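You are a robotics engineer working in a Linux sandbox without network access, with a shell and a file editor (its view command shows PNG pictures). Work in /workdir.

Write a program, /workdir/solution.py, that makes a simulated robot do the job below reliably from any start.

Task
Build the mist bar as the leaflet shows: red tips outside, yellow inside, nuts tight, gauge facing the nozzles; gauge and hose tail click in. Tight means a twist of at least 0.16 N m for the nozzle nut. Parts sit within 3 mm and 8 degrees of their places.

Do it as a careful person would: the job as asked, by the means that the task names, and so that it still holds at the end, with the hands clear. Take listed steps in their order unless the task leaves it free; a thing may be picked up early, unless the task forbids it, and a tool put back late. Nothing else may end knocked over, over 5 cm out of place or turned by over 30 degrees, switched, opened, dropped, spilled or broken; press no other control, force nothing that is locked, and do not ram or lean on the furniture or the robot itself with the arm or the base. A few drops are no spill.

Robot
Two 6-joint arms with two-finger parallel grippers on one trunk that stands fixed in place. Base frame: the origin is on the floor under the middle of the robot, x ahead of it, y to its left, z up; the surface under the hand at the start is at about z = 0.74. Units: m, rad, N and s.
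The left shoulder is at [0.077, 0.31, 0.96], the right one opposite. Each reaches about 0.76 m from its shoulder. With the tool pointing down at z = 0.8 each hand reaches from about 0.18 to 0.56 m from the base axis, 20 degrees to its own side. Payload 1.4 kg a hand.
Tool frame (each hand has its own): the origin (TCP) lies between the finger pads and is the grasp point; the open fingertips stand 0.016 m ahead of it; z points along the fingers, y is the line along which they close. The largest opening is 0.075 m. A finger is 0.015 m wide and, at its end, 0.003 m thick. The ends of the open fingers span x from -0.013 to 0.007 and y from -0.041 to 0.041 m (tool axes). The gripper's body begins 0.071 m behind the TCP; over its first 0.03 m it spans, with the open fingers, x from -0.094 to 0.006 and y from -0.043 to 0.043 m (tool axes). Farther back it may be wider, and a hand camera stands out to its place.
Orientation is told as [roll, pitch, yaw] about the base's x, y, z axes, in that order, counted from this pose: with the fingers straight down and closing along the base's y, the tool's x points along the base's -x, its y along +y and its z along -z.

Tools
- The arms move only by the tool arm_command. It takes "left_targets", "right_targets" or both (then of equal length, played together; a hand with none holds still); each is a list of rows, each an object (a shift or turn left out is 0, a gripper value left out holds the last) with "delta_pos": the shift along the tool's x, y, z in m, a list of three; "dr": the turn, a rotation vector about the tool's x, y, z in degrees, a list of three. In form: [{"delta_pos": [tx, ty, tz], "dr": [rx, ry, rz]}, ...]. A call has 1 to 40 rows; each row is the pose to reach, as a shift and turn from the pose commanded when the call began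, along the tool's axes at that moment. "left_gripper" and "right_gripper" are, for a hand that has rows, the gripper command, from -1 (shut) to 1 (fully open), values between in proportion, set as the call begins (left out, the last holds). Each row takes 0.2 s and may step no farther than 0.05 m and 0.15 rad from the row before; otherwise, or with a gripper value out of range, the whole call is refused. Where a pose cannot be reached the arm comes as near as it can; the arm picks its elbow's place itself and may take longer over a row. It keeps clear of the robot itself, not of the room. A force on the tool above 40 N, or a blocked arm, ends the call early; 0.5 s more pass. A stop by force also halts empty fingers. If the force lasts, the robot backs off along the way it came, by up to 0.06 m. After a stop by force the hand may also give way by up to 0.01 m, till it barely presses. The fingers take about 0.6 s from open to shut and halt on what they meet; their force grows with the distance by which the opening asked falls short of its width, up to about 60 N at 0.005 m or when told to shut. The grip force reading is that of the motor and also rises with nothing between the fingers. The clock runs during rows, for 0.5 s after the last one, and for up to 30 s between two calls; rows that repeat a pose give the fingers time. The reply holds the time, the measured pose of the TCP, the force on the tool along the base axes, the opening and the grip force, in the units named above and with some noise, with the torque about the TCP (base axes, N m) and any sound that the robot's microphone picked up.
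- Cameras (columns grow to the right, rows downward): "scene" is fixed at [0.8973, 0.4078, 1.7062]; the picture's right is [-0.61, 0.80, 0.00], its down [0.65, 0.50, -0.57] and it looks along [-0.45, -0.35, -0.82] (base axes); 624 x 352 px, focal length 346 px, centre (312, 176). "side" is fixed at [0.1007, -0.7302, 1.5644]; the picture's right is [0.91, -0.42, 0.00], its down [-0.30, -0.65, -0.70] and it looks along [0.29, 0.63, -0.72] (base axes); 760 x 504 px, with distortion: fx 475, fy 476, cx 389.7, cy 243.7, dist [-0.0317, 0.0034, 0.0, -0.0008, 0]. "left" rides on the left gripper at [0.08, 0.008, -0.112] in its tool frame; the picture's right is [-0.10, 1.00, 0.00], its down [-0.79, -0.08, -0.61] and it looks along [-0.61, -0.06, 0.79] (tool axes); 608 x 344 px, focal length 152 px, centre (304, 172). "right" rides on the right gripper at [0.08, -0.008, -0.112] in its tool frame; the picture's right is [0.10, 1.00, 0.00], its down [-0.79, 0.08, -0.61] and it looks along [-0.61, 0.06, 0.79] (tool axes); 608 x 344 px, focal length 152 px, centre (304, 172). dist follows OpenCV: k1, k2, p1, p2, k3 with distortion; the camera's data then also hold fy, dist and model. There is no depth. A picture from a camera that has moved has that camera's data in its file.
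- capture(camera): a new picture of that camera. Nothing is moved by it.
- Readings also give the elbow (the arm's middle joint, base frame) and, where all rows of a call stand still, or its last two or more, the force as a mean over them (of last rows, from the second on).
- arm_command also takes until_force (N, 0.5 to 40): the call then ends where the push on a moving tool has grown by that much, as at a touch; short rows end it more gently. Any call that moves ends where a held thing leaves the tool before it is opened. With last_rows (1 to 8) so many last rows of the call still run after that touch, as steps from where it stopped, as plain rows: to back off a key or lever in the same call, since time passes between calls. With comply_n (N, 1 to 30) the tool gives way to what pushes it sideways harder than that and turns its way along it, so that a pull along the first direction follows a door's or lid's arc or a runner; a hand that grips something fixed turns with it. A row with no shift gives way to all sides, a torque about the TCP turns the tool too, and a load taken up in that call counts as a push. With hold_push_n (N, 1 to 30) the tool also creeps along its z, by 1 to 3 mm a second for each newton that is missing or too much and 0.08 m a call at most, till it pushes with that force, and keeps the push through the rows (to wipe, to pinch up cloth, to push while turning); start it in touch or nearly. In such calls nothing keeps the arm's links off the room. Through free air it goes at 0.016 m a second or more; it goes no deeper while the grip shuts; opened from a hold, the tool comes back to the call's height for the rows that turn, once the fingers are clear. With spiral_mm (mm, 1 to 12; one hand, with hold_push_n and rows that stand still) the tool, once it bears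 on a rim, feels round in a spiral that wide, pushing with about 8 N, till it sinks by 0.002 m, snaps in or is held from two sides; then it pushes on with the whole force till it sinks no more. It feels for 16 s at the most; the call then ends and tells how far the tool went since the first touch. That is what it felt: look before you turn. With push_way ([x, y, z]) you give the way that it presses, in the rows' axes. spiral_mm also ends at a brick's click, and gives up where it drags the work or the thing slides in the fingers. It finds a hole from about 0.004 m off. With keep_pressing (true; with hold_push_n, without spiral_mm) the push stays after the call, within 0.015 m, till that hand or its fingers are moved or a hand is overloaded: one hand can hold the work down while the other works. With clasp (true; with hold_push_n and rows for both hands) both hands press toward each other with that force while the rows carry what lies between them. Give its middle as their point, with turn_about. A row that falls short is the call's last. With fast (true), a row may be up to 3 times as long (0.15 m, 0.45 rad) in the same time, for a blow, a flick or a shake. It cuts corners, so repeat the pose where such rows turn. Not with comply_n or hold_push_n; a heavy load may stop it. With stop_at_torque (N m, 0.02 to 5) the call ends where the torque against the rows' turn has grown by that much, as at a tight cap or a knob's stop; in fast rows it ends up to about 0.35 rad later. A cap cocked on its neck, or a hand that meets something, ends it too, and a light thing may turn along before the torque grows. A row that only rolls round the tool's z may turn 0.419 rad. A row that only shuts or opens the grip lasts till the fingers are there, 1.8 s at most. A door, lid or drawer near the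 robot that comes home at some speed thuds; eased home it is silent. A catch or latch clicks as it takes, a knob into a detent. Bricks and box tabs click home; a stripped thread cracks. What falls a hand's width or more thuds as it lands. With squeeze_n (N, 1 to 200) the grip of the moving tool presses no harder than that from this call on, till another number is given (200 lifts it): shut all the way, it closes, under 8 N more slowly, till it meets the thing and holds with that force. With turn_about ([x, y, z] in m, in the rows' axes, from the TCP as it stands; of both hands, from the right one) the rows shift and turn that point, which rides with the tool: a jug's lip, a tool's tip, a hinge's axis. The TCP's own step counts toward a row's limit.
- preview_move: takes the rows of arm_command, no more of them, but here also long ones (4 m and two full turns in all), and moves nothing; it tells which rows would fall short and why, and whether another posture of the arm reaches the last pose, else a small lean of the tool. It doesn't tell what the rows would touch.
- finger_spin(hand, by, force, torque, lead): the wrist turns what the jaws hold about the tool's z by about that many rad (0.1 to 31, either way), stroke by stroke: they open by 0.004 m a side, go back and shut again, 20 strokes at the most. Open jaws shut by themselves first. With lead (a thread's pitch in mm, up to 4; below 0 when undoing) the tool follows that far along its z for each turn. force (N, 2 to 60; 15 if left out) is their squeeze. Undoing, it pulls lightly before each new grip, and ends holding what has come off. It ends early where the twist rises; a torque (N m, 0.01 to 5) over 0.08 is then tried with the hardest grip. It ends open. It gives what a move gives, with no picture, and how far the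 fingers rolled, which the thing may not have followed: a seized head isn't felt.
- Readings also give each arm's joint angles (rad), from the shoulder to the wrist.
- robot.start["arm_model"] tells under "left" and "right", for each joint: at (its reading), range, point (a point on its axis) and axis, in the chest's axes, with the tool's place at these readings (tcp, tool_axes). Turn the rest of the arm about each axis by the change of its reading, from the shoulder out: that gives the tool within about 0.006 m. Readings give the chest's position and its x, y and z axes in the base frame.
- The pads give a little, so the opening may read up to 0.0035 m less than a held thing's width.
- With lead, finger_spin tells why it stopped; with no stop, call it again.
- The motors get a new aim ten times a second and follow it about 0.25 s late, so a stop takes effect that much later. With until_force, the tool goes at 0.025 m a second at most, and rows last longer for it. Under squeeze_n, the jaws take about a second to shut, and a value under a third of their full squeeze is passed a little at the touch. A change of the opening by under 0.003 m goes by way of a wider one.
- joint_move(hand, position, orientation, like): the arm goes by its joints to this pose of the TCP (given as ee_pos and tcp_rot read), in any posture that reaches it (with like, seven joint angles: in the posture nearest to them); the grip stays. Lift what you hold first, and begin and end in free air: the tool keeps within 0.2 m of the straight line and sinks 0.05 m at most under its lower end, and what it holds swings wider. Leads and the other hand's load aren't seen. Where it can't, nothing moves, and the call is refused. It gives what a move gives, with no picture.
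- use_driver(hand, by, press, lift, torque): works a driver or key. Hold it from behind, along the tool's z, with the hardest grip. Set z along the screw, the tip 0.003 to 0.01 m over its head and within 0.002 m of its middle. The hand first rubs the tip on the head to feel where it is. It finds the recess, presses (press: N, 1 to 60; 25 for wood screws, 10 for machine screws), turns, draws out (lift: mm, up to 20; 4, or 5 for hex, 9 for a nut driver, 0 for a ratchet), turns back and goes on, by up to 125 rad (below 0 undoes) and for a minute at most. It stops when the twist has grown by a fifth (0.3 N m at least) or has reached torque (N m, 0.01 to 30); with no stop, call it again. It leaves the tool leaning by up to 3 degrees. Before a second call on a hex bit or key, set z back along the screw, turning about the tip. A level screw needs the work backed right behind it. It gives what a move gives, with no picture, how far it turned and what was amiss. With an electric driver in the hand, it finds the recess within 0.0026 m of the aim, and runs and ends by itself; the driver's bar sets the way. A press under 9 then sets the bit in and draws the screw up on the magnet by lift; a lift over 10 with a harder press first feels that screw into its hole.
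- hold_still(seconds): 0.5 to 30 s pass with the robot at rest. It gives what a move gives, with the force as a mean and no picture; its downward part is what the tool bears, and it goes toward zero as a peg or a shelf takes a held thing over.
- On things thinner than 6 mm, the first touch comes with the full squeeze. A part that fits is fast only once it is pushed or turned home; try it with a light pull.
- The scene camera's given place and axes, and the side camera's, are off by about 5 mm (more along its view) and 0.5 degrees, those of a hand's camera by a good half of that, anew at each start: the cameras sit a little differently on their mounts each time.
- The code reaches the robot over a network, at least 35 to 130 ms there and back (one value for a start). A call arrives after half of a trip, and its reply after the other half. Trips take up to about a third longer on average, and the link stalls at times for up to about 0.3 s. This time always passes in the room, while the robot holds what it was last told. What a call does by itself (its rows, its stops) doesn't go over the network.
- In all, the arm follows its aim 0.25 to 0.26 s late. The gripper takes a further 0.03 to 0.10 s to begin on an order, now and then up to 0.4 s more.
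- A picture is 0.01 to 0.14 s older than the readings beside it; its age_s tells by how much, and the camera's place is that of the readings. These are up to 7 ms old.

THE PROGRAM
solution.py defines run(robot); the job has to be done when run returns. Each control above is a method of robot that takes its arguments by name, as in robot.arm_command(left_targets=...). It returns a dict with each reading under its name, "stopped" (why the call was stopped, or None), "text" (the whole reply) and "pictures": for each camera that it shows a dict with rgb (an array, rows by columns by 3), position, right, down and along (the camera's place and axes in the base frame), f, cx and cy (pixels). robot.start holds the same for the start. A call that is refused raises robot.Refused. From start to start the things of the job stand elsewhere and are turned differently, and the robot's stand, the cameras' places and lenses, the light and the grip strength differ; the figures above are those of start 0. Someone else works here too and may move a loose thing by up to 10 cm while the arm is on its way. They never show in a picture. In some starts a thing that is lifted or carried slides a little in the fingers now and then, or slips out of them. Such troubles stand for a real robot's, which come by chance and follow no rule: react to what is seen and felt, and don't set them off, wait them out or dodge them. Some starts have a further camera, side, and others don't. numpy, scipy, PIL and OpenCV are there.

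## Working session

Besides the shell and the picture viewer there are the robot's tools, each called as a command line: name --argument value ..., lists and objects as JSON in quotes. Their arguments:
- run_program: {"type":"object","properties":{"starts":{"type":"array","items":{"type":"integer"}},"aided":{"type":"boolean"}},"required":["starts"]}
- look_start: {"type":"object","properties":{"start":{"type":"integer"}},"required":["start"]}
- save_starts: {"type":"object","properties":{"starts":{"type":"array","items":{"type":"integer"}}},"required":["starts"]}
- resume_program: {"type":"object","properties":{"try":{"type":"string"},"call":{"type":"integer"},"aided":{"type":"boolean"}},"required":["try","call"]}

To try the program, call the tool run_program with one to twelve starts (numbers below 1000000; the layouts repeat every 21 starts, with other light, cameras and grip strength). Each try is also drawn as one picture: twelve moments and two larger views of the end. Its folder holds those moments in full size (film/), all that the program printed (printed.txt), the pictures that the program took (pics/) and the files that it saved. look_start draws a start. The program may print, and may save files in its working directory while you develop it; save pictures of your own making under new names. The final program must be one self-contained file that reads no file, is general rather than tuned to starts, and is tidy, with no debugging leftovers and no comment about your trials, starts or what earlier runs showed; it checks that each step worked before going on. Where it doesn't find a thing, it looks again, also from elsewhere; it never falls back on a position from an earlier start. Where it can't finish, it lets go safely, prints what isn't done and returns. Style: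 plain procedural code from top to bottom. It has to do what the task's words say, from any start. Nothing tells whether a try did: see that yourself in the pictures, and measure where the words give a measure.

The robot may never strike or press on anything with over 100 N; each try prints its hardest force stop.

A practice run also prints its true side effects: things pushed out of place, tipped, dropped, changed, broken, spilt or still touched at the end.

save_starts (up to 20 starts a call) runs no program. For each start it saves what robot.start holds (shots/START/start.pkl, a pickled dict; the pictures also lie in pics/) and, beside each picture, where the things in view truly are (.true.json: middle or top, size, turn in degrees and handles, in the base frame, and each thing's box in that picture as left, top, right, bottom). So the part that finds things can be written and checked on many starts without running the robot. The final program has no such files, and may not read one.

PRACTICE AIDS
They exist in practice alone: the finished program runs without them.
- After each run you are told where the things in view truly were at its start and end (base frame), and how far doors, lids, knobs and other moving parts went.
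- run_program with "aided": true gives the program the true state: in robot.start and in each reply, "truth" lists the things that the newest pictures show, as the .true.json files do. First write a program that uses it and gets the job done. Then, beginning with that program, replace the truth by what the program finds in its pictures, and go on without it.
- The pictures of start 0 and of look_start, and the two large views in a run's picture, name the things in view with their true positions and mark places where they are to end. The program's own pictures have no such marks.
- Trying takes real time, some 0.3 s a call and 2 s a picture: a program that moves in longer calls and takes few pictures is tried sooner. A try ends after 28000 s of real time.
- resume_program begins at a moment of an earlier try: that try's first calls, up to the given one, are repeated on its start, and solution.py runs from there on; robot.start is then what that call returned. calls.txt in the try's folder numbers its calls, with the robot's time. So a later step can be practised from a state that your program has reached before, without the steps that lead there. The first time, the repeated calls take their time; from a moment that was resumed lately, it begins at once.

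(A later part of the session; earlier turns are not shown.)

```bash
cd /workdir; cat src/c_see.py src/d_calib.py
```

```text
# ---------------------------------------------------------------- pictures

OPPONENT = np.array([[.33, .33, .33], [1.5, -1.5, 0], [.75, .75, -1.5]], np.float32)


def ramp(x, zero, one):
    return np.clip((x - zero) / (one - zero), 0, 1)


def colour_maps(rgb):
    """How well each pixel agrees with each colour, from 0 to 1."""
    log = np.log(rgb + 8)
    a, b = log[..., 0] - log[..., 1], log[..., 1] - log[..., 2]
    wood = (a + b > .33) & (np.abs(a - .23) < .14) & (np.abs(b - .3) < .14)
    if wood.mean() > .05:                           # the table top gives the white balance
        a, b = a - np.median(a[wood]) + .23, b - np.median(b[wood]) + .3
    light = rgb.max(-1)
    around = cv2.medianBlur(cv2.resize(light, None, fx=.25, fy=.25).astype(np.uint8), 21)
    shade = light / (cv2.resize(around, light.shape[::-1]) + np.float32(5))
    return {"green": ramp(a, -.12, -.38) * ramp(b, 0, .12),
            "red": ramp(a, .5, .85) * ramp(b - a, .1, -.2),
            "yellow": ramp(b, .55, .85) * ramp(a, -.15, 0) * ramp(b - a, .05, .25),
            "blue": ramp(b, -.15, -.4) * ramp(a, .05, -.1),
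            "black": ramp(shade, .62, .42) * ramp(np.abs(a) + np.abs(b), .65, .4),
            "wood": ramp(a + b, .32, .42) * ramp(a, .5, .4) * ramp(b, .6, .5)}


def develop(camera, picture):
    """A view: a camera's data, and its picture's tones, colour maps and usable pixels in 64ths."""
    K = np.array([[picture["f"], 0, picture["cx"] - .5],
                  [0, picture.get("fy", picture["f"]), picture["cy"] - .5], [0, 0, 1]])
    rgb = np.ascontiguousarray(picture["rgb"])
    if picture.get("dist") is not None:
        rgb = cv2.undistort(rgb, K, np.array(picture["dist"], float))
    smooth = cv2.GaussianBlur(rgb.astype(np.float32), (0, 0), .6)
    U, _, V = np.linalg.svd(np.array([picture[k] for k in ("right", "down", "along")]).T)
    return Record(camera=camera, K=K, told=frame(picture["position"], U @ V),
                  rgb=rgb,  #D
                  tones=np.int16(smooth @ OPPONENT.T * 64), free=np.full(rgb.shape[:2], 64, np.uint8),
                  maps={colour: np.uint8(m * 64) for colour, m in colour_maps(smooth).items()})


def pixels(view, points):
    """Pixel positions of points that are given in the camera's frame."""
    return points @ view.K[:2].T / np.maximum(points[..., 2:], 1e-3)


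def rays(view, uv):
    return np.concatenate([uv, np.ones_like(uv[..., :1])], -1) @ (
        view.pose[:3, :3] @ np.linalg.inv(view.K)).T


def sample(image, uv, method=cv2.INTER_LINEAR):
    if not uv.size:
        return np.zeros(uv.shape[:-1] + image.shape[2:])
    flat = uv.reshape(len(uv), -1, 2).astype(np.float32)
    values = cv2.remap(image, flat, None, method, borderMode=cv2.BORDER_REPLICATE)
    return values.reshape(uv.shape[:-1] + image.shape[2:]) / np.float32(64)


def in_sight(view, points):
    """Which points, given in the world, fall on usable pixels."""
    seen = apply(inv(view.pose), points)
    uv = pixels(view, seen)
    inside = (uv > 2).all(-1) & (uv < np.array(view.free.shape[::-1]) - 3).all(-1)
    return inside & (seen[..., 2] > .015) & (sample(view.free, uv) > .5)


def within(view, mask):
    """The same view with other usable pixels."""
    return Record(**{**vars(view), "free": mask})


def blot(view, mask, points):
    """Clears the outline of points, given in the camera's frame, from a mask."""
    ahead, behind = points[points[:, 2] > .02], points[points[:, 2] <= .02]
    cuts = [a + (b - a) * (a[2] - .02) / (a[2] - b[2]) for a in ahead for b in behind]
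    if len(ahead):
        uv = np.round(pixels(view, np.vstack([ahead] + cuts))).astype(np.int32)
        cv2.fillConvexPoly(mask, cv2.convexHull(uv), 0)


def evenly(count):
    n = max(1, round(count))
    return (np.arange(n) + .5) / n * 2 - 1


@functools.cache
def solid_edges(half, bores, step):
    """Samples of a solid's edges: place, direction, and the normals of the two faces there."""
    rows, axes = [], np.eye(3)
    if bores is None:
        for i, sj, sk in itertools.product(range(3), (-1, 1), (-1, 1)):
            u, v = sj * axes[i - 1], sk * axes[i - 2]
            rows += [((u + v + s * axes[i]) * half, axes[i], u, v) for s in evenly(1.4 * half[i] / step)]
    for end, bore in zip((axes[2], -axes[2]), bores or ()):
        for radius in (half[0], bore / 1e3) if bore else half[:1]:
            for a in evenly(max(10, 2 * np.pi * radius / step)) * np.pi:
                out = np.array([np.cos(a), np.sin(a), 0])
                rows.append((radius * out + end * half, np.cross(end, out), end,
                             out if radius == half[0] else end))
    return np.array(rows)


def outline(view, solids, others):
    """Visible edge points of solids: places, pixels, outward normals and inner colours."""
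    eye, to_camera, rows = view.pose[:3, 3], inv(view.pose), []
    for solid in solids:
        middle, R, h = solid.T[:3, 3], solid.T[:3, :3], solid.half
        pixel = (middle - eye) @ view.pose[:3, 2] / view.K[0, 0]
        step = round(max(min(2 * pixel, .008), .0016, h.max() / 30), 3)
        edges, e = solid_edges(tuple(h), solid.bores, step), (eye - middle) @ R
        faces = (((e - edges[:, :1]) * edges[:, 2:]).sum(2) > 0).sum(1)
        p, d, rim = edges[faces > 0, 0], edges[faces > 0, 1], faces[faces > 0] == 1
        if solid.round:
            aside = np.arccos(h[0] / max(np.hypot(e[0], e[1]), h[0]))
            limbs = [(h[0] * np.cos(a), h[0] * np.sin(a), h[2] * s) for s in evenly(2 * h[2] / step)
                     for a in np.arctan2(e[1], e[0]) + np.array([-aside, aside])]
            p, d = np.vstack([p, limbs]), np.vstack([d, [(0, 0, 1)] * len(limbs)])
            rim = np.append(rim, [True] * len(limbs))
        rows.append((p @ R.T + middle, d @ R.T, p @ R.T, np.where(rim, solid.colour or "any", "")))
    p, d, out, colour = (np.concatenate(column) for column in zip(*rows))
    keep = in_sight(view, p) & (entry(solids + others, eye, p - eye) > 1).all(0)
    uv, ahead, outer = pixels(view, apply(to_camera, np.stack([p, p + 1e-4 * d, p + .01 * out])))
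    normal = (ahead - uv)[:, ::-1] * [1, -1]
    normal *= (np.sign(((outer - uv) * normal).sum(1) + 1e-15) / (norm(normal) + 1e-12))[:, None]
    return p[keep], uv[keep], normal[keep], colour[keep]


def edge_evidence(view, uv, normal, colour, reach):
    """Offsets and strengths of the picture's edges along each normal."""
    s = np.arange(-np.ceil(reach) - 1.5, np.ceil(reach) + 1.6, .5)
    line = uv[:, None] + s[:, None] * normal[:, None]
    tones = sample(view.tones, line, cv2.INTER_CUBIC)
    slope = norm(tones[:, 3:-1] - tones[:, 1:-3])
    a, b, c = slope[:, :-2], slope[:, 1:-1], slope[:, 2:]
    peak = (b > a) & (b >= c)
    strength = peak * b * b / (b * b + 64)
    for name in set(colour) & set(view.maps):
        inside = sample(view.maps[name], line[colour == name])
        strength[colour == name] *= np.clip(1.5 * inside[:, :-6], .15, 1)
    return s[3:-3] + peak * .25 * (a - c) / np.minimum(a - 2 * b + c, -1e-6), strength


def fit(views, body, T, doubt, widths, others=(), start=None):
    """Moves a body from the pose T, of covariance doubt, onto the edges in the views.

    widths are the matching tolerances in pixels, from coarse to fine.  A seventh unknown
    is how far blur swells the silhouette.  score tells what share of it found an edge."""
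    prior, stiffness = T, np.diag([0] * 6 + [8.])
    stiffness[:6, :6] = np.linalg.inv(doubt)
    T, d = T if start is None else start, np.zeros(7)
    for width in widths:
        rows = []
        for view in views:
            p, uv, normal, colour = outline(view, placed(T, body), list(others))
            if len(p):
                to_camera = inv(view.pose)
                c = apply(to_camera, p)
                g = np.c_[normal, -(normal * c[:, :2]).sum(1) / c[:, 2]] * view.K[0, 0] / c[:, 2:]
                g = g @ (to_camera @ T)[:3, :3]
                rows.append((np.c_[g, np.cross(apply(inv(T), p), g), colour != ""],
                             *edge_evidence(view, uv, normal, colour, 2.5 * width)))
        if not rows:
            return Record(T=prior, doubt=doubt, score=0, count=0)
        J, offset, strength = (np.concatenate(column) for column in zip(*rows))
        d[:6], pull = 0, stiffness[:, :6] @ unshift(inv(prior) @ T)
        for _ in range(6):
            match = strength * np.exp(-.5 * ((offset - (J @ d)[:, None]) / width) ** 2)
            total = match.sum(1)
            weight = 1 / (total + .25) / max(width, 1) ** 2
            left = np.linalg.inv(J.T * (weight * total) @ J + stiffness)
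            d = left @ (J.T @ (weight * (match * offset).sum(1)) - pull)
        T = T @ shift(d[:6])
    return Record(T=T, doubt=left[:6, :6], score=match.max(1).mean(), count=len(J))


# ---------------------------------------------------------------- calibration
# One Kalman filter holds, for each arm, its joint offsets, base pose and camera mount;
# the mounts of the fixed cameras; and the manifold's place and turn on the table.

SLOT = {"left": slice(0, 18), "right": slice(18, 36), "scene": slice(36, 42),
        "side": slice(42, 48), "manifold": slice(48, 51)}
ARM_DOUBT = np.array([10, 25, 10, 55, 55, 55, 14, 10, 6, 6, 20, 1, 2, 2, 4, 5, 5, 5]) / 1e3
CAMERA_DOUBT = np.repeat([.008, .01], 3)
PLACE_DOUBT = np.array([.2, .2, 1])
SHAKE = np.repeat([.0007, .004], 3)                 # of a hand camera, from view to view
FINGERTIP = np.array([(5, 0, 16), (5, 1.8, 16), (-4, 0, 16), (7, 6.5, -4), (-19, 0, -4)]) / 1e3


def tool_pose(x, hand, q):
    error = x[..., SLOT[hand]]
    return about(BASE[hand], shift(error[..., 6:12])) @ forward(hand, q + error[..., :6])


def joints_for(w, hand, T):
    error = w.x[SLOT[hand]]
    return inverse(hand, about(BASE[hand], inv(shift(error[6:12]))) @ T) - error[:6]


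def tool(w, hand):
    return tool_pose(w.x, hand, w.arm[hand].q)


def camera_pose(x, view):
    T = tool_pose(x, view.camera, view.q) @ view.mount if view.camera in HANDS else view.told
    return T @ shift(x[..., SLOT[view.camera]][..., -6:])


def manifold_pose(x):
    place = x[..., SLOT["manifold"]]
    return frame(place * [1, 1, 0] + [0, 0, TABLE]) @ turn("z", place[..., 2])


def blobs(view, colour):
    mask = (np.minimum(view.maps[colour], view.free) > 32).astype(np.uint8)
    _, _, stats, middles = cv2.connectedComponentsWithStats(
        cv2.morphologyEx(mask, cv2.MORPH_CLOSE, np.ones((3, 3))))
    return middles[1:][stats[1:, cv2.CC_STAT_AREA] >= 4]


def on_level(view, uv, z):
    d = rays(view, uv)
    return view.pose[:3, 3] + d * (z - view.pose[2, 3]) / np.minimum(d[..., 2:], -1e-3)


def landmarks(w):
    """The places and colours of the six ports as they look now, in the manifold's frame."""
    capped = [round(seat[0, 3] * 1e3) for kind, seat in w.fitted.values() if kind == "nut"]
    places = [(x, -21, 75 if x in capped else 55) for x in NOZZLES] + [(-58, 47, 55), (58, 47, 60)]
    return np.array(places) / 1e3, ["black" if x in capped else "yellow" for x in NOZZLES] + ["yellow", "blue"]


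def spot_manifold(view, places, colours):
    """Rough poses of the manifold, from the pattern of its ports."""
    uv = [blobs(view, colour) for colour in colours]
    spots = [on_level(view, u, TABLE + z) @ [1, 1j, 0] for u, z in zip(uv, places[:, 2])]
    marks, guesses = places @ [1, 1j, 0], []
    if not all(map(len, spots)):
        return []
    for i, j in itertools.combinations(range(6), 2):
        gain = (spots[j] - spots[i][:, None]) / (marks[j] - marks[i])
        for a, b in np.argwhere(np.abs(np.abs(gain) - 1.05) < .35):
            misses = [np.abs(spots[k] - spots[i][a] - gain[a, b] * (marks[k] - marks[i]))
                      for k in range(6)]
            trust = np.exp(-(np.array([m.min() for m in misses]) / .01) ** 2)
            if trust.sum() > 3.6:
                guesses.append((trust, np.array([u[m.argmin()] for u, m in zip(uv, misses)]),
                                spots[i][a] - gain[a, b] * marks[i], np.angle(gain[a, b])))
    poses = []
    for trust, seen, middle, yaw in sorted(guesses, key=lambda g: -g[0].sum())[:20]:
        T, d = frame([middle.real, middle.imag, TABLE]) @ turn("z", yaw), np.zeros(6)
        prior = np.linalg.inv(spread(.1, .1, .02, .06, .06, .3))
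        for _ in range(4):
            near = inv(view.pose) @ T @ shift(d + 1e-6 * np.eye(7, 6))
            e = ((pixels(view, apply_all(near, places)) - seen) * trust[:, None]).reshape(7, -1)
            J = (e[:6] - e[6]).T * 1e6
            d -= np.linalg.solve(J.T @ J + prior, J.T @ e[6] + prior @ d)
        if all(np.abs(T @ shift(d) - other).max() > .1 for other in poses):
            poses.append(T @ shift(d))
    return poses[:3]


def true_colours(view, solids, others=()):
    """Along rays that meet coloured solids, how well the view shows the colour that is due."""
    points = np.vstack([(corners([s]) + s.T[:3, 3]) / 2 for s in solids if s.colour])
    points, eye = points[in_sight(view, points)], view.pose[:3, 3]
    first = entry([*solids, *others], eye, points - eye).argmin(0)
    due = np.array([s.colour or "" for s in solids] + [""] * len(others))[first]
    uv = pixels(view, apply(inv(view.pose), points))
    return np.concatenate([sample(shown, uv[due == colour]) for colour, shown in view.maps.items()])


def expectation(w, x, view):
    """The manifold's pose in a view, its Jacobian in the filter's state, and its covariance."""
    states = x + 1e-6 * np.eye(len(x) + 1, len(x))
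    seen = inv(camera_pose(states, view)) @ manifold_pose(states)
    H = unshift(inv(seen[-1]) @ seen[:-1]).T * 1e6
    shake = H[:, SLOT[view.camera]][:, -6:] * SHAKE
    return seen[-1], H, H @ w.P @ H.T + shake @ shake.T


def calibrate(w, view, search=False):
    """Measures the manifold in a view, if it can be made out there, and updates the filter."""
    view.pose, view.manifold, view.clarity, best = camera_pose(w.x, view), None, 0, Record(score=0)
    state, place, believed = w.x.copy(), SLOT["manifold"], manifold_pose(w.x)
    w.P[place, place] += spread(.0003, .0003, .001)
    doubt, (places, colours) = expectation(w, state, view)[2], landmarks(w)
    tries = [(believed, doubt, 3), (believed, doubt + spread(.005, .005, 0, 0, 0, .05), 5)]
    if search:
        tries += [(T, spread([.01] * 3, [.05] * 3), 3) for T in spot_manifold(view, places, colours)]
    for T, prior, width in tries:
        if in_sight(view, apply(T, places)).sum() < 3:
            continue
        found = fit([view], MANIFOLD, T, prior, (width, .6 * width, 1.2, .7), placed(T, fitted_solids(w)))
        shown = true_colours(view, placed(found.T, MANIFOLD + fitted_solids(w)))
        step = unshift(inv(believed) @ found.T)
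        moved, impossible = (step @ np.linalg.solve(doubt + 3 * found.doubt + slack, step) > 60
                             for slack in (0, spread(9, 9, .001, .002, .002, .15)))
        log("     try", "%.2f" % found.score, found.count, "%.2f" % (shown.sum() / (len(shown) + 20)), (step * 1e3).round(1), moved, impossible) if DBG.verbose else 0  #D
        if (found.score > max(.38 if moved else .3, best.score + .025) and not impossible
                and shown.sum() > .33 * (len(shown) + 20)):
            best, found.moved = found, moved
    if not best.score:
        log("   cal", view.camera, "none")  #D
        return
    step = unshift(inv(believed) @ best.T)  #D
    log("   cal", view.camera, "%.2f" % best.score, best.count, (step * 1e3).round(1), "MOVED" * int(best.moved), "chi %.0f" % (step @ np.linalg.solve(doubt, step)))  #D
    if best.moved:
        state[place] = *best.T[:2, 3], np.arctan2(best.T[1, 0], best.T[0, 0])
        w.P[place], w.P[:, place] = 0, 0
        w.P[place, place] = spread(PLACE_DOUBT)
    w.x, seen = state, inv(view.pose) @ best.T
    for _ in range(3):
        expected, H, doubt = expectation(w, w.x, view)
        gain = w.P @ H.T @ np.linalg.inv(doubt + 3 * best.doubt)
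        w.x = state + gain @ (unshift(inv(expected) @ seen) + H @ (w.x - state))
    w.P -= gain @ H @ w.P
    w.P = (w.P + w.P.T) / 2
    view.pose = camera_pose(w.x, view)
    view.manifold, view.on_manifold = view.pose @ seen, inv(seen)
    view.clarity = best.score * in_sight(view, apply(view.manifold, places)).mean()


def calibrate_fingers(w, views):
    """Tells the filter where a hand camera sees its own fingertips, in the mean of its views."""
    view, hand, steps = views[0], views[0].camera, np.arange(-200, 200) / 10
    states = w.x + 1e-6 * np.eye(len(w.x) + 1, len(w.x))
    from_tool = inv(view.mount @ shift(states[:, SLOT[hand]][:, -6:]))
    due = pixels(view, apply_all(from_tool, FINGERTIP[:1]))[:, 0]
    light = sample(np.mean([v.tones[..., 0] for v in views], 0, np.float32),
                   due[-1] + np.stack(np.meshgrid(steps, steps), -1), cv2.INTER_CUBIC)
    shape = np.ones_like(light)
    for side in (-1, 1):
        uv = pixels(view, apply(from_tool[-1], (FINGERTIP + [0, w.arm[hand].gap / 2, 0]) * [1, side, 1]))
        cv2.fillConvexPoly(shape, cv2.convexHull(np.round((uv - due[-1]) * 10 + 200).astype(np.int32)), 0)
    _, score, _, corner = cv2.minMaxLoc(cv2.matchTemplate(
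        light, cv2.GaussianBlur(shape, (0, 0), 8)[160:270, 90:310], cv2.TM_CCOEFF_NORMED))
    log("   fingers", hand, round(score, 2), np.array(corner) / 10 - [9, 16])  #D
    if score > .75:
        H = (due[:-1] - due[-1]).T * 1e6
        gain = w.P @ H.T @ np.linalg.inv(H @ w.P @ H.T + spread(.1, .1))
        w.x = w.x + gain @ (np.array(corner) / 10 - [9, 16])
        w.P -= gain @ H @ w.P


def fitted_solids(w):
    """The parts that are in their ports, in the manifold's frame."""
    return [s for kind, seat in w.fitted.values() for s in placed(seat, KINDS[kind].body)]
```

```bash
cd /workdir; cat src/e_move.py src/f_survey.py
```

```text
# ---------------------------------------------------------------- moving

TRUNK = [block(0, 0, 163, 420, 780, 905), rod(70, 0, 1500)] + [
    rod(50, 905, 1000, None, 60, y) for y in (-300, 300)]
RUN_UP = np.array([.014, 0, 0, 0, .015, .015])
SIDE = {"left": 1, "right": -1}


def hand_shape(w, hand, gap, load=True):
    """Spheres that outline a hand with its camera and its load: rows of x, y, z, radius."""
    spheres = []
    for side, s in itertools.product((-1, 1), (0, .07, .16, .28, .43, .6, .8, 1)):
        tip, root = finger(side, gap).reshape(2, 2, 2, 3)
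        back, front = tip + s * (root - tip)
        spheres += [(*p, .004 * s) for p in np.linspace(back, front, int(3 + 4 * s)).reshape(-1, 3)]
    spheres += [(x, y, -.085, .017) for x in (-.08, -.056, -.032, -.008) for y in (-.03, 0, .03)]
    spheres += [(-.044, 0, z, .038) for z in (-.11, -.14, -.17)]
    spheres += [(x, 0, -.112, .012) for x in (0, .02, .04, .06)]
    spheres += [(.088, .008 * SIDE[hand], -.122, .018)]
    part = w.arm[hand].part
    if load and part:
        spheres += [(*p, 0) for p in corners(placed(part.grasp, KINDS[part.kind].body))]
    return np.array(spheres)


def obstacles(w, without=None):
    solids = TRUNK + w.furniture + placed(manifold_pose(w.x), MANIFOLD + fitted_solids(w))
    return solids + [s for p in w.parts if p is not without for s in placed(p.T, KINDS[p.kind].body)]


def clearance(poses, shape, solids):
    """Free room, up to 3 cm, round a shape at each of the poses."""
    points = apply_all(poses, shape[:, :3]).reshape(-1, 3)
    order = np.argsort(points[:, 1])
    ys, room = points[order, 1], points[:, 2] - TABLE
    for solid in solids:
        middle, reach = solid.T[:3, 3], np.abs(solid.T[:3, :3]) @ solid.half + .06
        near = order[slice(*np.searchsorted(ys, [middle[1] - reach[1], middle[1] + reach[1]]))]
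        near = near[(np.abs(points[near] - middle) < reach).all(1)]
        if len(near):
            room[near] = np.minimum(room[near], distance(solid, points[near]))
    return np.minimum((room.reshape(*poses.shape[:-2], len(shape)) - shape[:, 3]).min(-1), .03)


def leeway(w, hand, poses):
    """How far the joints are from their limits, and the arm from swinging into the trunk."""
    q = joints_for(w, hand, poses)
    return np.minimum(np.minimum(q - LOW, HIGH - q).min(-1), 1.2 + SIDE[hand] * q[..., 0])


def explain(hand, told, q):
    """The joint angles near the coarse reading q that give the finer reading of the pose."""
    scale = np.repeat([1e4, 2.5e3], 3)
    J = jacobian(hand, q) * scale[:, None]
    error = unshift(inv(forward(hand, q)) @ told) * scale
    return q + np.linalg.solve(J.T @ J + np.eye(6) / .0015 ** 2, J.T @ error)


def read(w, reply):
    w.reply = reply
    w.heard += str(reply.get("heard") or "")
    for hand, arm in w.arm.items():
        q = np.array(reply[hand + "_joint angles"])[[0, 1, 3, 4, 5, 6]] - [0, 0, 0, 0, np.pi / 2, 0]
        q[[0, 4, 5]] *= -SIDE[hand]
        turned = Rotation.from_euler("xyz", reply[hand + "_tcp_rot"]).as_matrix()
        arm.told = frame(reply[hand + "_ee_pos"], turned) @ DOWN
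        arm.reading, arm.gap = explain(hand, arm.told, q), reply[hand + "_finger_gap"]
        arm.q = np.clip(arm.q, arm.reading - PLAY, arm.reading)


def command(w, hand, aims, opening=None, **options):
    """Sends joint aims as rows; False if the arm was stopped or fell short."""
    arm, rows = w.arm[hand], []
    for a, b in zip([arm.aim] + list(aims), aims):
        for n in itertools.count(1):
            q = limited(np.linspace(a, b, n + 1))
            T = forward(hand, q)
            steps = unshift(inv(T[:-1]) @ T[1:])
            if norm(steps[:, :3]).max() < .04 and norm(steps[:, 3:]).max() < .135:
                break
        rows += list(q[1:])
    if opening is not None:
        options[hand + "_gripper"] = float(opening / .0375 - 1)
    for k in range(0, len(rows), 40):
        q = np.array(rows[k:k + 40])
        options[hand + "_targets"] = [
            {"delta_pos": d[:3].tolist(), "dr": np.degrees(d[3:]).tolist()}
            for d in unshift(inv(forward(hand, arm.aim)) @ forward(hand, q))]
        try:
            reply = w.robot.arm_command(**options)
        except w.robot.Refused:
            log("   REFUSED", sys.exc_info()[1])  #D
            return False
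        for aim in q:
            arm.aim, arm.q = aim, np.clip(arm.q, aim - arm.trail[1], aim - arm.trail[0])
        read(w, reply)
        note_call(w, hand, options)  #D
        if w.reply["stopped"] or any("out of reach" in key for key in w.reply):
            arm.aim, arm.adrift, arm.load = arm.q, True, 0
            return False
    return True


def anchor(w, hand):
    """Makes the commanded pose known again, as it is not after a stop."""
    arm = w.arm[hand]
    for _ in range(3):
        aim = arm.q
        T = forward(hand, aim) @ DOWN
        try:
            read(w, w.robot.joint_move(
                hand=hand, position=T[:3, 3].tolist(), like=list(w.reply[hand + "_joint angles"]),
                orientation=Rotation.from_matrix(T[:3, :3]).as_euler("xyz").tolist()))
            arm.aim, arm.adrift = aim, bool(w.reply["stopped"])
            break
        except w.robot.Refused:
            log("   REFUSED", sys.exc_info()[1])  #D
            above = raised(w, hand, aim, .04)
            command(w, hand, [above, above * [.85, 1, 1, 1, 1, 1]])
    log("   anchor", hand, arm.adrift, ((arm.q - aim) * 1e3).round(1))  #D


def pressing(hand, q, point, force):
    """How far the soft joints must be aimed past q to press down with a point of the tool."""
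    down = -force * forward(hand, q)[2, :3]
    return jacobian(hand, q).T @ np.r_[down, np.cross(point, down)] / STIFFNESS


def leads(w, hand, q):
    """How far each joint must be aimed past q to get there, going down and going up."""
    arm = w.arm[hand]
    weight = KINDS[arm.part.kind].weight if arm.part else 0
    return arm.trail - pressing(hand, q, [0, 0, PINCH], weight)


def follow(w, hand, path, opening=None, exact=False, load=0):
    """Leads the joints along a path, each aimed ahead by as much as it is known to trail."""
    arm = w.arm[hand]
    lead, last, way, aims = arm.aim - arm.q - arm.load, arm.q, np.full(6, -1), [arm.aim]
    for q in path:
        moves = np.abs(q - last) > 7e-4
        way = np.where(moves, q > last, way)
        lead = np.where(moves, leads(w, hand, q)[way, range(6)], lead)
        last = np.where(moves, q, last)
        aims.append(q + lead + load)
    if exact:
        aims[-1:] = aims[-1] + np.outer([.55, .28, .1, 0], aims[-2] - aims[-1])
    arm.load = load
    arrived = command(w, hand, aims[1:], opening)
    note_follow(w, hand, path, lead, way, exact)  #D
    if arrived and exact and not np.any(load):
        j = np.flatnonzero(way >= 0)
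        arm.trail[way[j], j] += .3 * np.clip(path[-1] - arm.q, -.008, .008)[j]
        arm.trail = np.clip(arm.trail, -.03, .03)
    return arrived


def inch(w, hand, step, extra=0):
    """Moves some joints by a small step, while the others rest in the middle of their friction."""
    arm = w.arm[hand]
    low, high = leads(w, hand, arm.q)
    lead, arm.load = (low + high) / 2 + np.sign(step) * ((high - low) / 2 + extra), 0
    return command(w, hand, [arm.q + lead + share * step for share in (.6, 1)])


def nudge(w, hand, point, goal):
    """Brings a point of the tool to a goal close by, by three joints; returns the miss."""
    joints, step, extra = [1, 3, 4], np.zeros(6), np.full(6, -.002)
    for attempt in range(9):
        T, J = tool(w, hand), jacobian(hand, w.arm[hand].q)[:, joints]
        J, miss = T[:3, :3] @ (J[:3] + np.cross(J[3:].T, point).T), goal - apply(T, point)
        need = np.linalg.solve(J, miss)
        far = np.abs(need) * norm(J.T) > np.array([.0007, .0005, .0004]) * (1 + attempt / 8)
        if not far.any() or attempt == 8 or w.arm[hand].adrift:
            break
        extra[joints] += .5 * np.clip(need * np.sign(step[joints]), -.006, .003)
        step[joints] = far * need
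        inch(w, hand, step, extra)
    log("     nudge", attempt, (miss * 1e3).round(1), (extra[joints] * 1e3).round(1))  #D
    return norm(miss)


def within_limits(w, hand, poses):
    return list(limited(joints_for(w, hand, poses)))


def vertical(w, hand, T, z0, z1, step):
    """Joint path from z0 to z1 above the pose T."""
    heights = np.linspace(z0, z1, int(np.ceil(abs(z1 - z0) / step + 1e-6)) + 1)[1:]
    return within_limits(w, hand, up(heights) @ T)


def run_up(w, hand, T):
    """A short joint path into T that always takes up the joints' play from the same side."""
    shares = np.array([1, 1, .7, .4, 0])
    return list(within_limits(w, hand, up(.007 * shares) @ T) + np.outer(shares, RUN_UP))


def rise(w, hand, height, opening=None, step=.01):
    return follow(w, hand, vertical(w, hand, tool(w, hand), 0, height, step), opening)


def grip(w, hand, opening, rows=3, **options):
    """Works the fingers while the arm keeps its aim; returns their opening."""
    command(w, hand, [w.arm[hand].aim] * rows, opening, **options)
    return w.arm[hand].gap


def ease(w, hand, opening=None, **options):
    """Takes the strain off the arm where it stands."""
    arm = w.arm[hand]
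    arm.load = 0
    command(w, hand, [arm.q + arm.trail.mean(0)] * 3, opening, **options)


def raised(w, hand, q, height):
    """Joint angles that lift the tool from where q has it, drawn in if it must be."""
    T = tool_pose(w.x, hand, q)
    back = np.outer([0, .01, .03, .06, .1], [-np.cos(q[0]), -np.sin(q[0]), 0])
    options = joints_for(w, hand, frame(back) @ up(height) @ T)
    return limited(options[np.argmax(options[:, 2] >= min(q[2], LOW[2]) - 1e-6)])


def glide(hand, stops):
    """Joint rows through the stops, gathering speed and slowing down gently between them."""
    rows = []
    for a, b in zip(stops, stops[1:]):
        T = forward(hand, np.linspace(a, b, 9))
        steps = unshift(inv(T[:-1]) @ T[1:])
        length = 8 * max(norm(steps[:, :3]).max(), .3 * norm(steps[:, 3:]).max())
        count = int(max(42 * length + 1, 18 * np.sqrt(length)))
        rows += list(a + np.outer(np.sin(np.linspace(0, np.pi / 2, count + 1)[1:]) ** 2, b - a))
    return rows


def travel(w, hand, T, opening=None):
    """Takes a hand up, across at the lowest level that has ample room, and down to the pose T."""
    arm = w.arm[hand]
    if w.busy not in (None, hand):
        park(w, w.busy)
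    w.busy = hand
    if arm.adrift:
        anchor(w, hand)
    ending, solids = run_up(w, hand, T), obstacles(w)
    shape, ways = hand_shape(w, hand, max(arm.gap, opening or 0)), []
    ends = np.array([arm.q, ending[0]])
    poses = tool_pose(w.x, hand, ends)
    need = min(.024, .5 * norm(np.diff(apply_all(poses, shape[:, :3]), axis=0)[..., :2]).max())
    for level in poses[:, 2, 3].min() + np.array([0, .02, .04, .06, .08, .1, .125, .15, .2]):
        a, b = (raised(w, hand, q, max(0, level - z)) for q, z in zip(ends, poses[:, 2, 3]))
        tucked = np.r_[(a[0] + b[0]) / 2, 0, 1.7, .9, 0, 0]
        for way in ([a, b], [a, tucked, b])[:1 + (len(ways) > 5)]:
            across, lifting, lowering = (
                clearance(tool_pose(w.x, hand, np.vstack(
                    [np.linspace(p, q, int(np.abs(p - q).max() / .025) + 2) for p, q in zip(leg, leg[1:])])),
                    shape, solids) for leg in (way, [ends[0], a], [ends[1], b]))
            lack = min(across.min() - need, 0) + sum(
                2 * min(leg.min() - min(leg[0] - .002, .016), 0) for leg in (lifting, lowering))
            ways.append((lack, way))
        lack, way = max(ways, key=lambda entry: entry[0])
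        if lack == 0:
            break
    if lack < -.008: log("   TIGHT way", hand, round(lack, 4), round(need, 4))  #D
    return follow(w, hand, glide(hand, [arm.q, *way, ending[0]]) + ending[1:], opening, exact=True)


def watch_pose(hand, swing, radius, height, tilt):
    swing *= SIDE[hand]
    return pinch([*BASE[hand][:2] + radius * np.array([np.cos(swing), np.sin(swing)]),
                  TABLE + height], swing, tilt)


def park(w, hand):
    travel(w, hand, watch_pose(hand, .7, .26, .21, .1))
    w.busy = None


def capture(w, camera):
    """Takes a picture once the arm is at rest, and masks the hand and its load in it."""
    for _ in range(5):
        reply = w.robot.capture(camera=camera)
        w.heard += str(reply.get("heard") or "")
        view = develop(camera, reply["pictures"][camera])
        view.bare = view.free
        if camera not in HANDS:
            note_view(w, view)  #D
            return view
        arm = w.arm[camera]
        q = explain(camera, view.told @ inv(arm.mount), arm.reading)
        if norm((forward(camera, q) - arm.told)[:3, 3]) < .003:
            break
        log("   MOVING", ((q - arm.q) * 1e3).round(1))  #D
        read(w, w.robot.hold_still(seconds=.5))
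    arm.q = view.q = np.clip(arm.q, q - PLAY, q)
    view.mount = arm.mount
    from_tool = inv(camera_pose(w.x, view)) @ tool(w, camera)
    palm = corners([block(-44, 0, 52, 55, -100, -69), rod(33, -140, -100, None, -44)])
    for points in (finger(-1, arm.gap), finger(1, arm.gap), palm):
        blot(view, view.bare, apply(from_tool, points))
    view.free = cv2.erode(view.bare, np.ones((7, 7)))
    for solid in placed(arm.part.grasp, KINDS[arm.part.kind].body) if arm.part else []:
        blot(view, view.free, apply(from_tool, corners([solid])))
    note_view(w, view)  #D
    return view


def look(w, camera, search=False):
    """Takes a picture, and refines the calibration if the manifold shows in it."""
    view = capture(w, camera)
    calibrate(w, view, search)
    return view


# ---------------------------------------------------------------- finding things

CELL = .004
GRID = np.stack(np.meshgrid(np.arange(.1, 1, CELL), np.arange(-.85, .85, CELL), [TABLE]), -1)[:, :, 0]
ON_TABLE = spread(.008, .008, .001, .003, .003, .04)


def from_above(views, colours, height):
    """For each colour, the share of the views that show it at a height over each cell."""
    points, total, votes = GRID + [0, 0, height], 200., dict.fromkeys(colours, 0.)
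    for view in views:
        seen = apply(inv(view.pose), points)
        uv, weight = pixels(view, seen), in_sight(view, points) * view.K[0, 0] / norm(seen)
        total = total + weight
        for colour in colours:
            votes[colour] = votes[colour] + weight * sample(view.maps[colour], uv)
    return {colour: (vote / total).astype(np.float32) for colour, vote in votes.items()}


def peaks(score, apart, least, most):
    """Cells of a map that are the best within a distance, the best first."""
    score, found = score.copy(), []
    while score.max() > least and len(found) < most:
        found.append(np.unravel_index(score.argmax(), score.shape))
        score[norm(GRID - GRID[found[-1]]) < apart] = -np.inf
    return found


def footprints(wood, patches, yaws, least):
    """Poses at which patches (weight, x0, x1, y0, y1) of bare and covered table fit best."""
    span = np.arange(-70, 71) * CELL
    across, along = np.meshgrid(span, span)
    scores = []
    for yaw in yaws:
        x, y = across * np.cos(yaw) + along * np.sin(yaw), along * np.cos(yaw) - across * np.sin(yaw)
        masks = [(x > x0) & (x < x1) & (y > y0) & (y < y1) for _, x0, x1, y0, y1 in patches]
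        kernel = sum(patch[0] * mask / mask.sum() for patch, mask in zip(patches, masks))
        scores.append(cv2.filter2D(wood, -1, kernel, borderType=cv2.BORDER_CONSTANT))
    best = np.argmax(scores, 0)
    return [frame(GRID[cell]) @ turn("z", yaws[best[cell]])
            for cell in peaks(np.max(scores, 0), .08, least, 6)]


def find_furniture(w, views):
    """Finds the table's outline, the leaflet, and the two boards with their holders."""
    wood = from_above(views, ["wood"], .004)["wood"]
    _, labels, stats, _ = cv2.connectedComponentsWithStats((wood > .6).astype(np.uint8))
    bare = labels == 1 + stats[1:, cv2.CC_STAT_AREA].argmax()
    hull = cv2.convexHull(cv2.findNonZero(bare.astype(np.uint8)))
    top = cv2.fillConvexPoly(np.zeros(bare.shape, np.uint8), hull, 1)
    w.table = cv2.distanceTransform(top, cv2.DIST_L2, 5) * CELL     # distance from its edge

    patches = [(1, -.21, .21, -.02, 0), (-1.6, -.21, .21, 0, .03),
               (.3, -.23, -.21, 0, .02), (.3, .21, .23, 0, .02)]
    leaflets = [fit(views, LEAFLET, T, 2 * ON_TABLE, (5, 3, 2, 1.2))
                for T in footprints(wood, patches, np.radians(np.arange(-160, -20, 2.5)), .4)]
    w.leaflet = placed(max(leaflets, key=lambda f: f.score).T, LEAFLET) if leaflets else []

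    w.furniture, w.boards = list(w.leaflet), []
    patches = [(-1, -.13, .13, -.13, .13)]
    for a, b in ((.13, .15), (-.15, -.13)):
        patches += [(.25, a, b, -.13, .13), (.25, -.13, .13, a, b)]
    boards = [fit(views, BOARD, T, ON_TABLE, (3, 2, 1.2))
              for T in footprints(wood, patches, np.radians(np.arange(0, 90, 3)), .3)]
    for board in sorted(boards, key=lambda b: -b.score):
        middle = board.T[:3, 3]
        if (board.score > .35 and all(distance(s, middle) > .09 for s in w.boards)
                and all(distance(s, middle + [0, 0, .17]) > .1 for s in w.leaflet)):
            options = [(fit(views, BOARD + rings, T, ON_TABLE / 9, (1,)), rings)
                       for T in board.T @ turn("z", np.arange(4) * np.pi / 2) for rings in HOLDERS]
            board, rings = max(options, key=lambda o: (o[0].score - .2) * o[0].count)
            w.boards += placed(board.T, BOARD)
            w.furniture += placed(board.T, BOARD + rings)
    log("furniture", len(w.leaflet), len(w.boards), len(w.furniture))  #D


def surface(w, point):
    on_board = any(distance(s, np.array([*point[:2], TABLE + .004])) < 0 for s in w.boards)
    return TABLE + .008 * on_board


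def underside(kind, T):
    return min(T[2, 3], corners(placed(T, KINDS[kind].body))[:, 2].min())


def resting(w, kind, point, yaw, tipped=0):
    """Pose of a part, tipped by so many degrees, that rests with its mark over a point."""
    axis = "y" if tipped == ON_RIM else "x"
    T = turn("z", yaw) @ turn(axis, np.radians(tipped)) @ up(-KINDS[kind].mark)
    return frame([*point[:2], surface(w, point) - underside(kind, T)]) @ T


def mark(part):
    return apply(part.T, [0, 0, KINDS[part.kind].mark])


def window(view, point, radius):
    """Pixels of a round patch about a point, and their distance from it in radii."""
    seen = apply(inv(view.pose), point)
    u = np.cross(seen, [0, 1, 0])
    axes = np.array([u, np.cross(seen, u)])
    steps = np.stack(np.meshgrid(*[np.linspace(-1, 1, 41)] * 2), -1).reshape(-1, 2)
    steps = steps[norm(steps) <= 1]
    patch = seen + radius * steps @ (axes / norm(axes)[:, None])
    usable = in_sight(view, apply(view.pose, patch))
    return pixels(view, patch)[usable], norm(steps)[usable]


def colour_middle(views, colour, point):
    """Triangulates the middle of the patch of a colour that lies near a point."""
    for radius in (.026, .02, .02):
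        A, b = np.eye(3) * .02, point * .02
        for view in views:
            uv, off = window(view, point, radius)
            weight = sample(view.maps[colour], uv) * (1 - off ** 4)
            if weight.sum() > 20:
                d = rays(view, weight @ uv / weight.sum())
                across = np.eye(3) - np.outer(d, d) / (d @ d)
                A, b = A + across, b + across @ view.pose[:3, 3]
        point = np.linalg.solve(A, b)
    return point


def overlap(views, kind, T, others):
    """How well the colour that a part would show at T matches the views, from 0 to 1."""
    spec, shares = KINDS[kind], []
    solids = placed(T, spec.body)
    for view in views:
        uv, _ = window(view, apply(T, [0, 0, spec.mark]), .024 if kind == "nut" else .02)
        if len(uv):
            depth = entry(solids + others, view.pose[:3, 3], rays(view, uv))
            first = np.where(np.isfinite(depth.min(0)), depth.argmin(0), -1)
            due = np.isin(first, [i for i, s in enumerate(solids) if s.colour == spec.colour])
            shown = sample(view.maps[spec.colour], uv)
            shares.append((2 * shown[due].sum(), due.sum() + shown[due | (first < 0)].sum()))
    both, either = np.sum(shares + [(0, 30)], 0)
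    return both / either


def screens(w, views, point, without=None):
    """The solids that may hide something at a point from the views."""
    sight = np.vstack([np.linspace(point, view.pose[:3, 3], 30) for view in views])
    return [s for s in obstacles(w, without) if distance(s, sight).min() < .025]


def locate(w, kind, views, point, without=None):
    """Finds how a part near a point stands, leans or lies."""
    spec, others = KINDS[kind], screens(w, views, point, without)
    point, yaws = colour_middle(views, spec.colour, point), np.arange(12) * np.pi / 6
    perched = min(distance(s, point) for s in placed(manifold_pose(w.x), MANIFOLD)) < .03
    ways = [(yaw, 0, .02, 0) for yaw in yaws[:6 if kind == "gauge" else 1]]
    ways += [(yaw, spec.lying, .06, .04) for yaw in yaws]
    if kind == "gauge":
        ways += [(yaw, ON_RIM, .1, .06) for yaw in yaws]
    else:
        ways += [(0, 180, .02, .06)] + [(yaw, 40, .3, .07) for yaw in yaws[::2]]
    results = []
    for yaw, tipped, wobble, unlikely in ways:
        T = resting(w, kind, point, yaw, tipped)
        start = up(point[2] - apply(T, [0, 0, spec.mark])[2]) @ T
        doubt = doubt_at(inv(start) @ frame(point), .005, .005, .005, wobble, wobble, .25)
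        found = fit(views, spec.body, start if perched else T, doubt, (3, 1.8, 1), others, start)
        found.kind, found.overlap = kind, overlap(views, kind, found.T, others)
        afloat = underside(kind, found.T) - surface(w, point)
        afloat = min(afloat, 0) if perched else afloat
        found.merit = found.score + found.overlap - unlikely - min(.2, 1500 * afloat ** 2)
        found.upright = tipped == 0 and not perched
        results.append(found)
    return max(results, key=lambda found: found.merit)


def troubles(w, part):
    """The failed tries at a part where it now is."""
    return [t for t in w.troubles if t.kind == part.kind and norm(t.place - mark(part)) < .02]


def credit(w, part):
    """How far a find is believed; the manifold's shadows and brass mimic parts."""
    x, y, _ = apply(inv(manifold_pose(w.x)), mark(part))
    return (part.merit + (part.kind == "hose tail") - .15 * len(troubles(w, part))
            - .5 * (abs(x) < .12 and -.04 < y < .065))


def find_parts(w, views, wanted):
    """Finds the loose parts; wanted lists the kind of each."""
    manifold, masked = placed(manifold_pose(w.x), MANIFOLD + fitted_solids(w)), []
    for view in views:
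        free = np.ones_like(view.free)
        for solid in w.leaflet + [s for s in manifold if s.round or s.colour]:
            blot(view, free, apply(inv(view.pose), corners([solid])))
        masked.append(within(view, view.free * cv2.erode(free, np.ones((3, 3)))))
    colours, heights = sorted({KINDS[kind].colour for kind in wanted}), np.arange(.008, .06, .009)
    layers, found, w.parts = [from_above(masked, colours, h) for h in heights], [], []
    for colour in colours:
        blur, tried = 2 if colour == "black" else 1, []
        votes = np.array([cv2.GaussianBlur(layer[colour], (0, 0), blur) for layer in layers])
        for cell in peaks(votes.max(0) * (w.table > 0), .02, .08, 50):
            point = GRID[cell] + [0, 0, heights[votes.argmax(0)[cell]]]
            seen = [(view, apply(inv(view.pose), [point])) for view in masked if in_sight(view, [point])]
            seen.sort(key=lambda s: -s[0].K[0, 0] / norm(s[1][0])
                      * (.2 + sample(s[0].maps[colour], pixels(*s))[0]))
            best = [view for view, _ in seen[:4]]
            point = colour_middle(best, colour, point)
            if len(best) > 1 and len(tried) < 14 and all(norm(point - p) > .012 for p in tried):
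                tried.append(point)
                found += [locate(w, kind, best, point) for kind in sorted(set(wanted))
                          if KINDS[kind].colour == colour]
    DBG.found = found  #D
    for part in sorted(found, key=lambda p: -credit(w, p)):
        taken = manifold + [s for p in w.parts for s in placed(p.T, KINDS[p.kind].body)]
        alike = [p for p in w.parts if p.kind == part.kind]
        if (part.merit > .7 and len(alike) < wanted.count(part.kind)
                and min(distance(s, mark(part)) for s in taken) > .003
                and all(norm(mark(part) - mark(p)) > .017 for p in alike)):
            w.parts.append(part)
```

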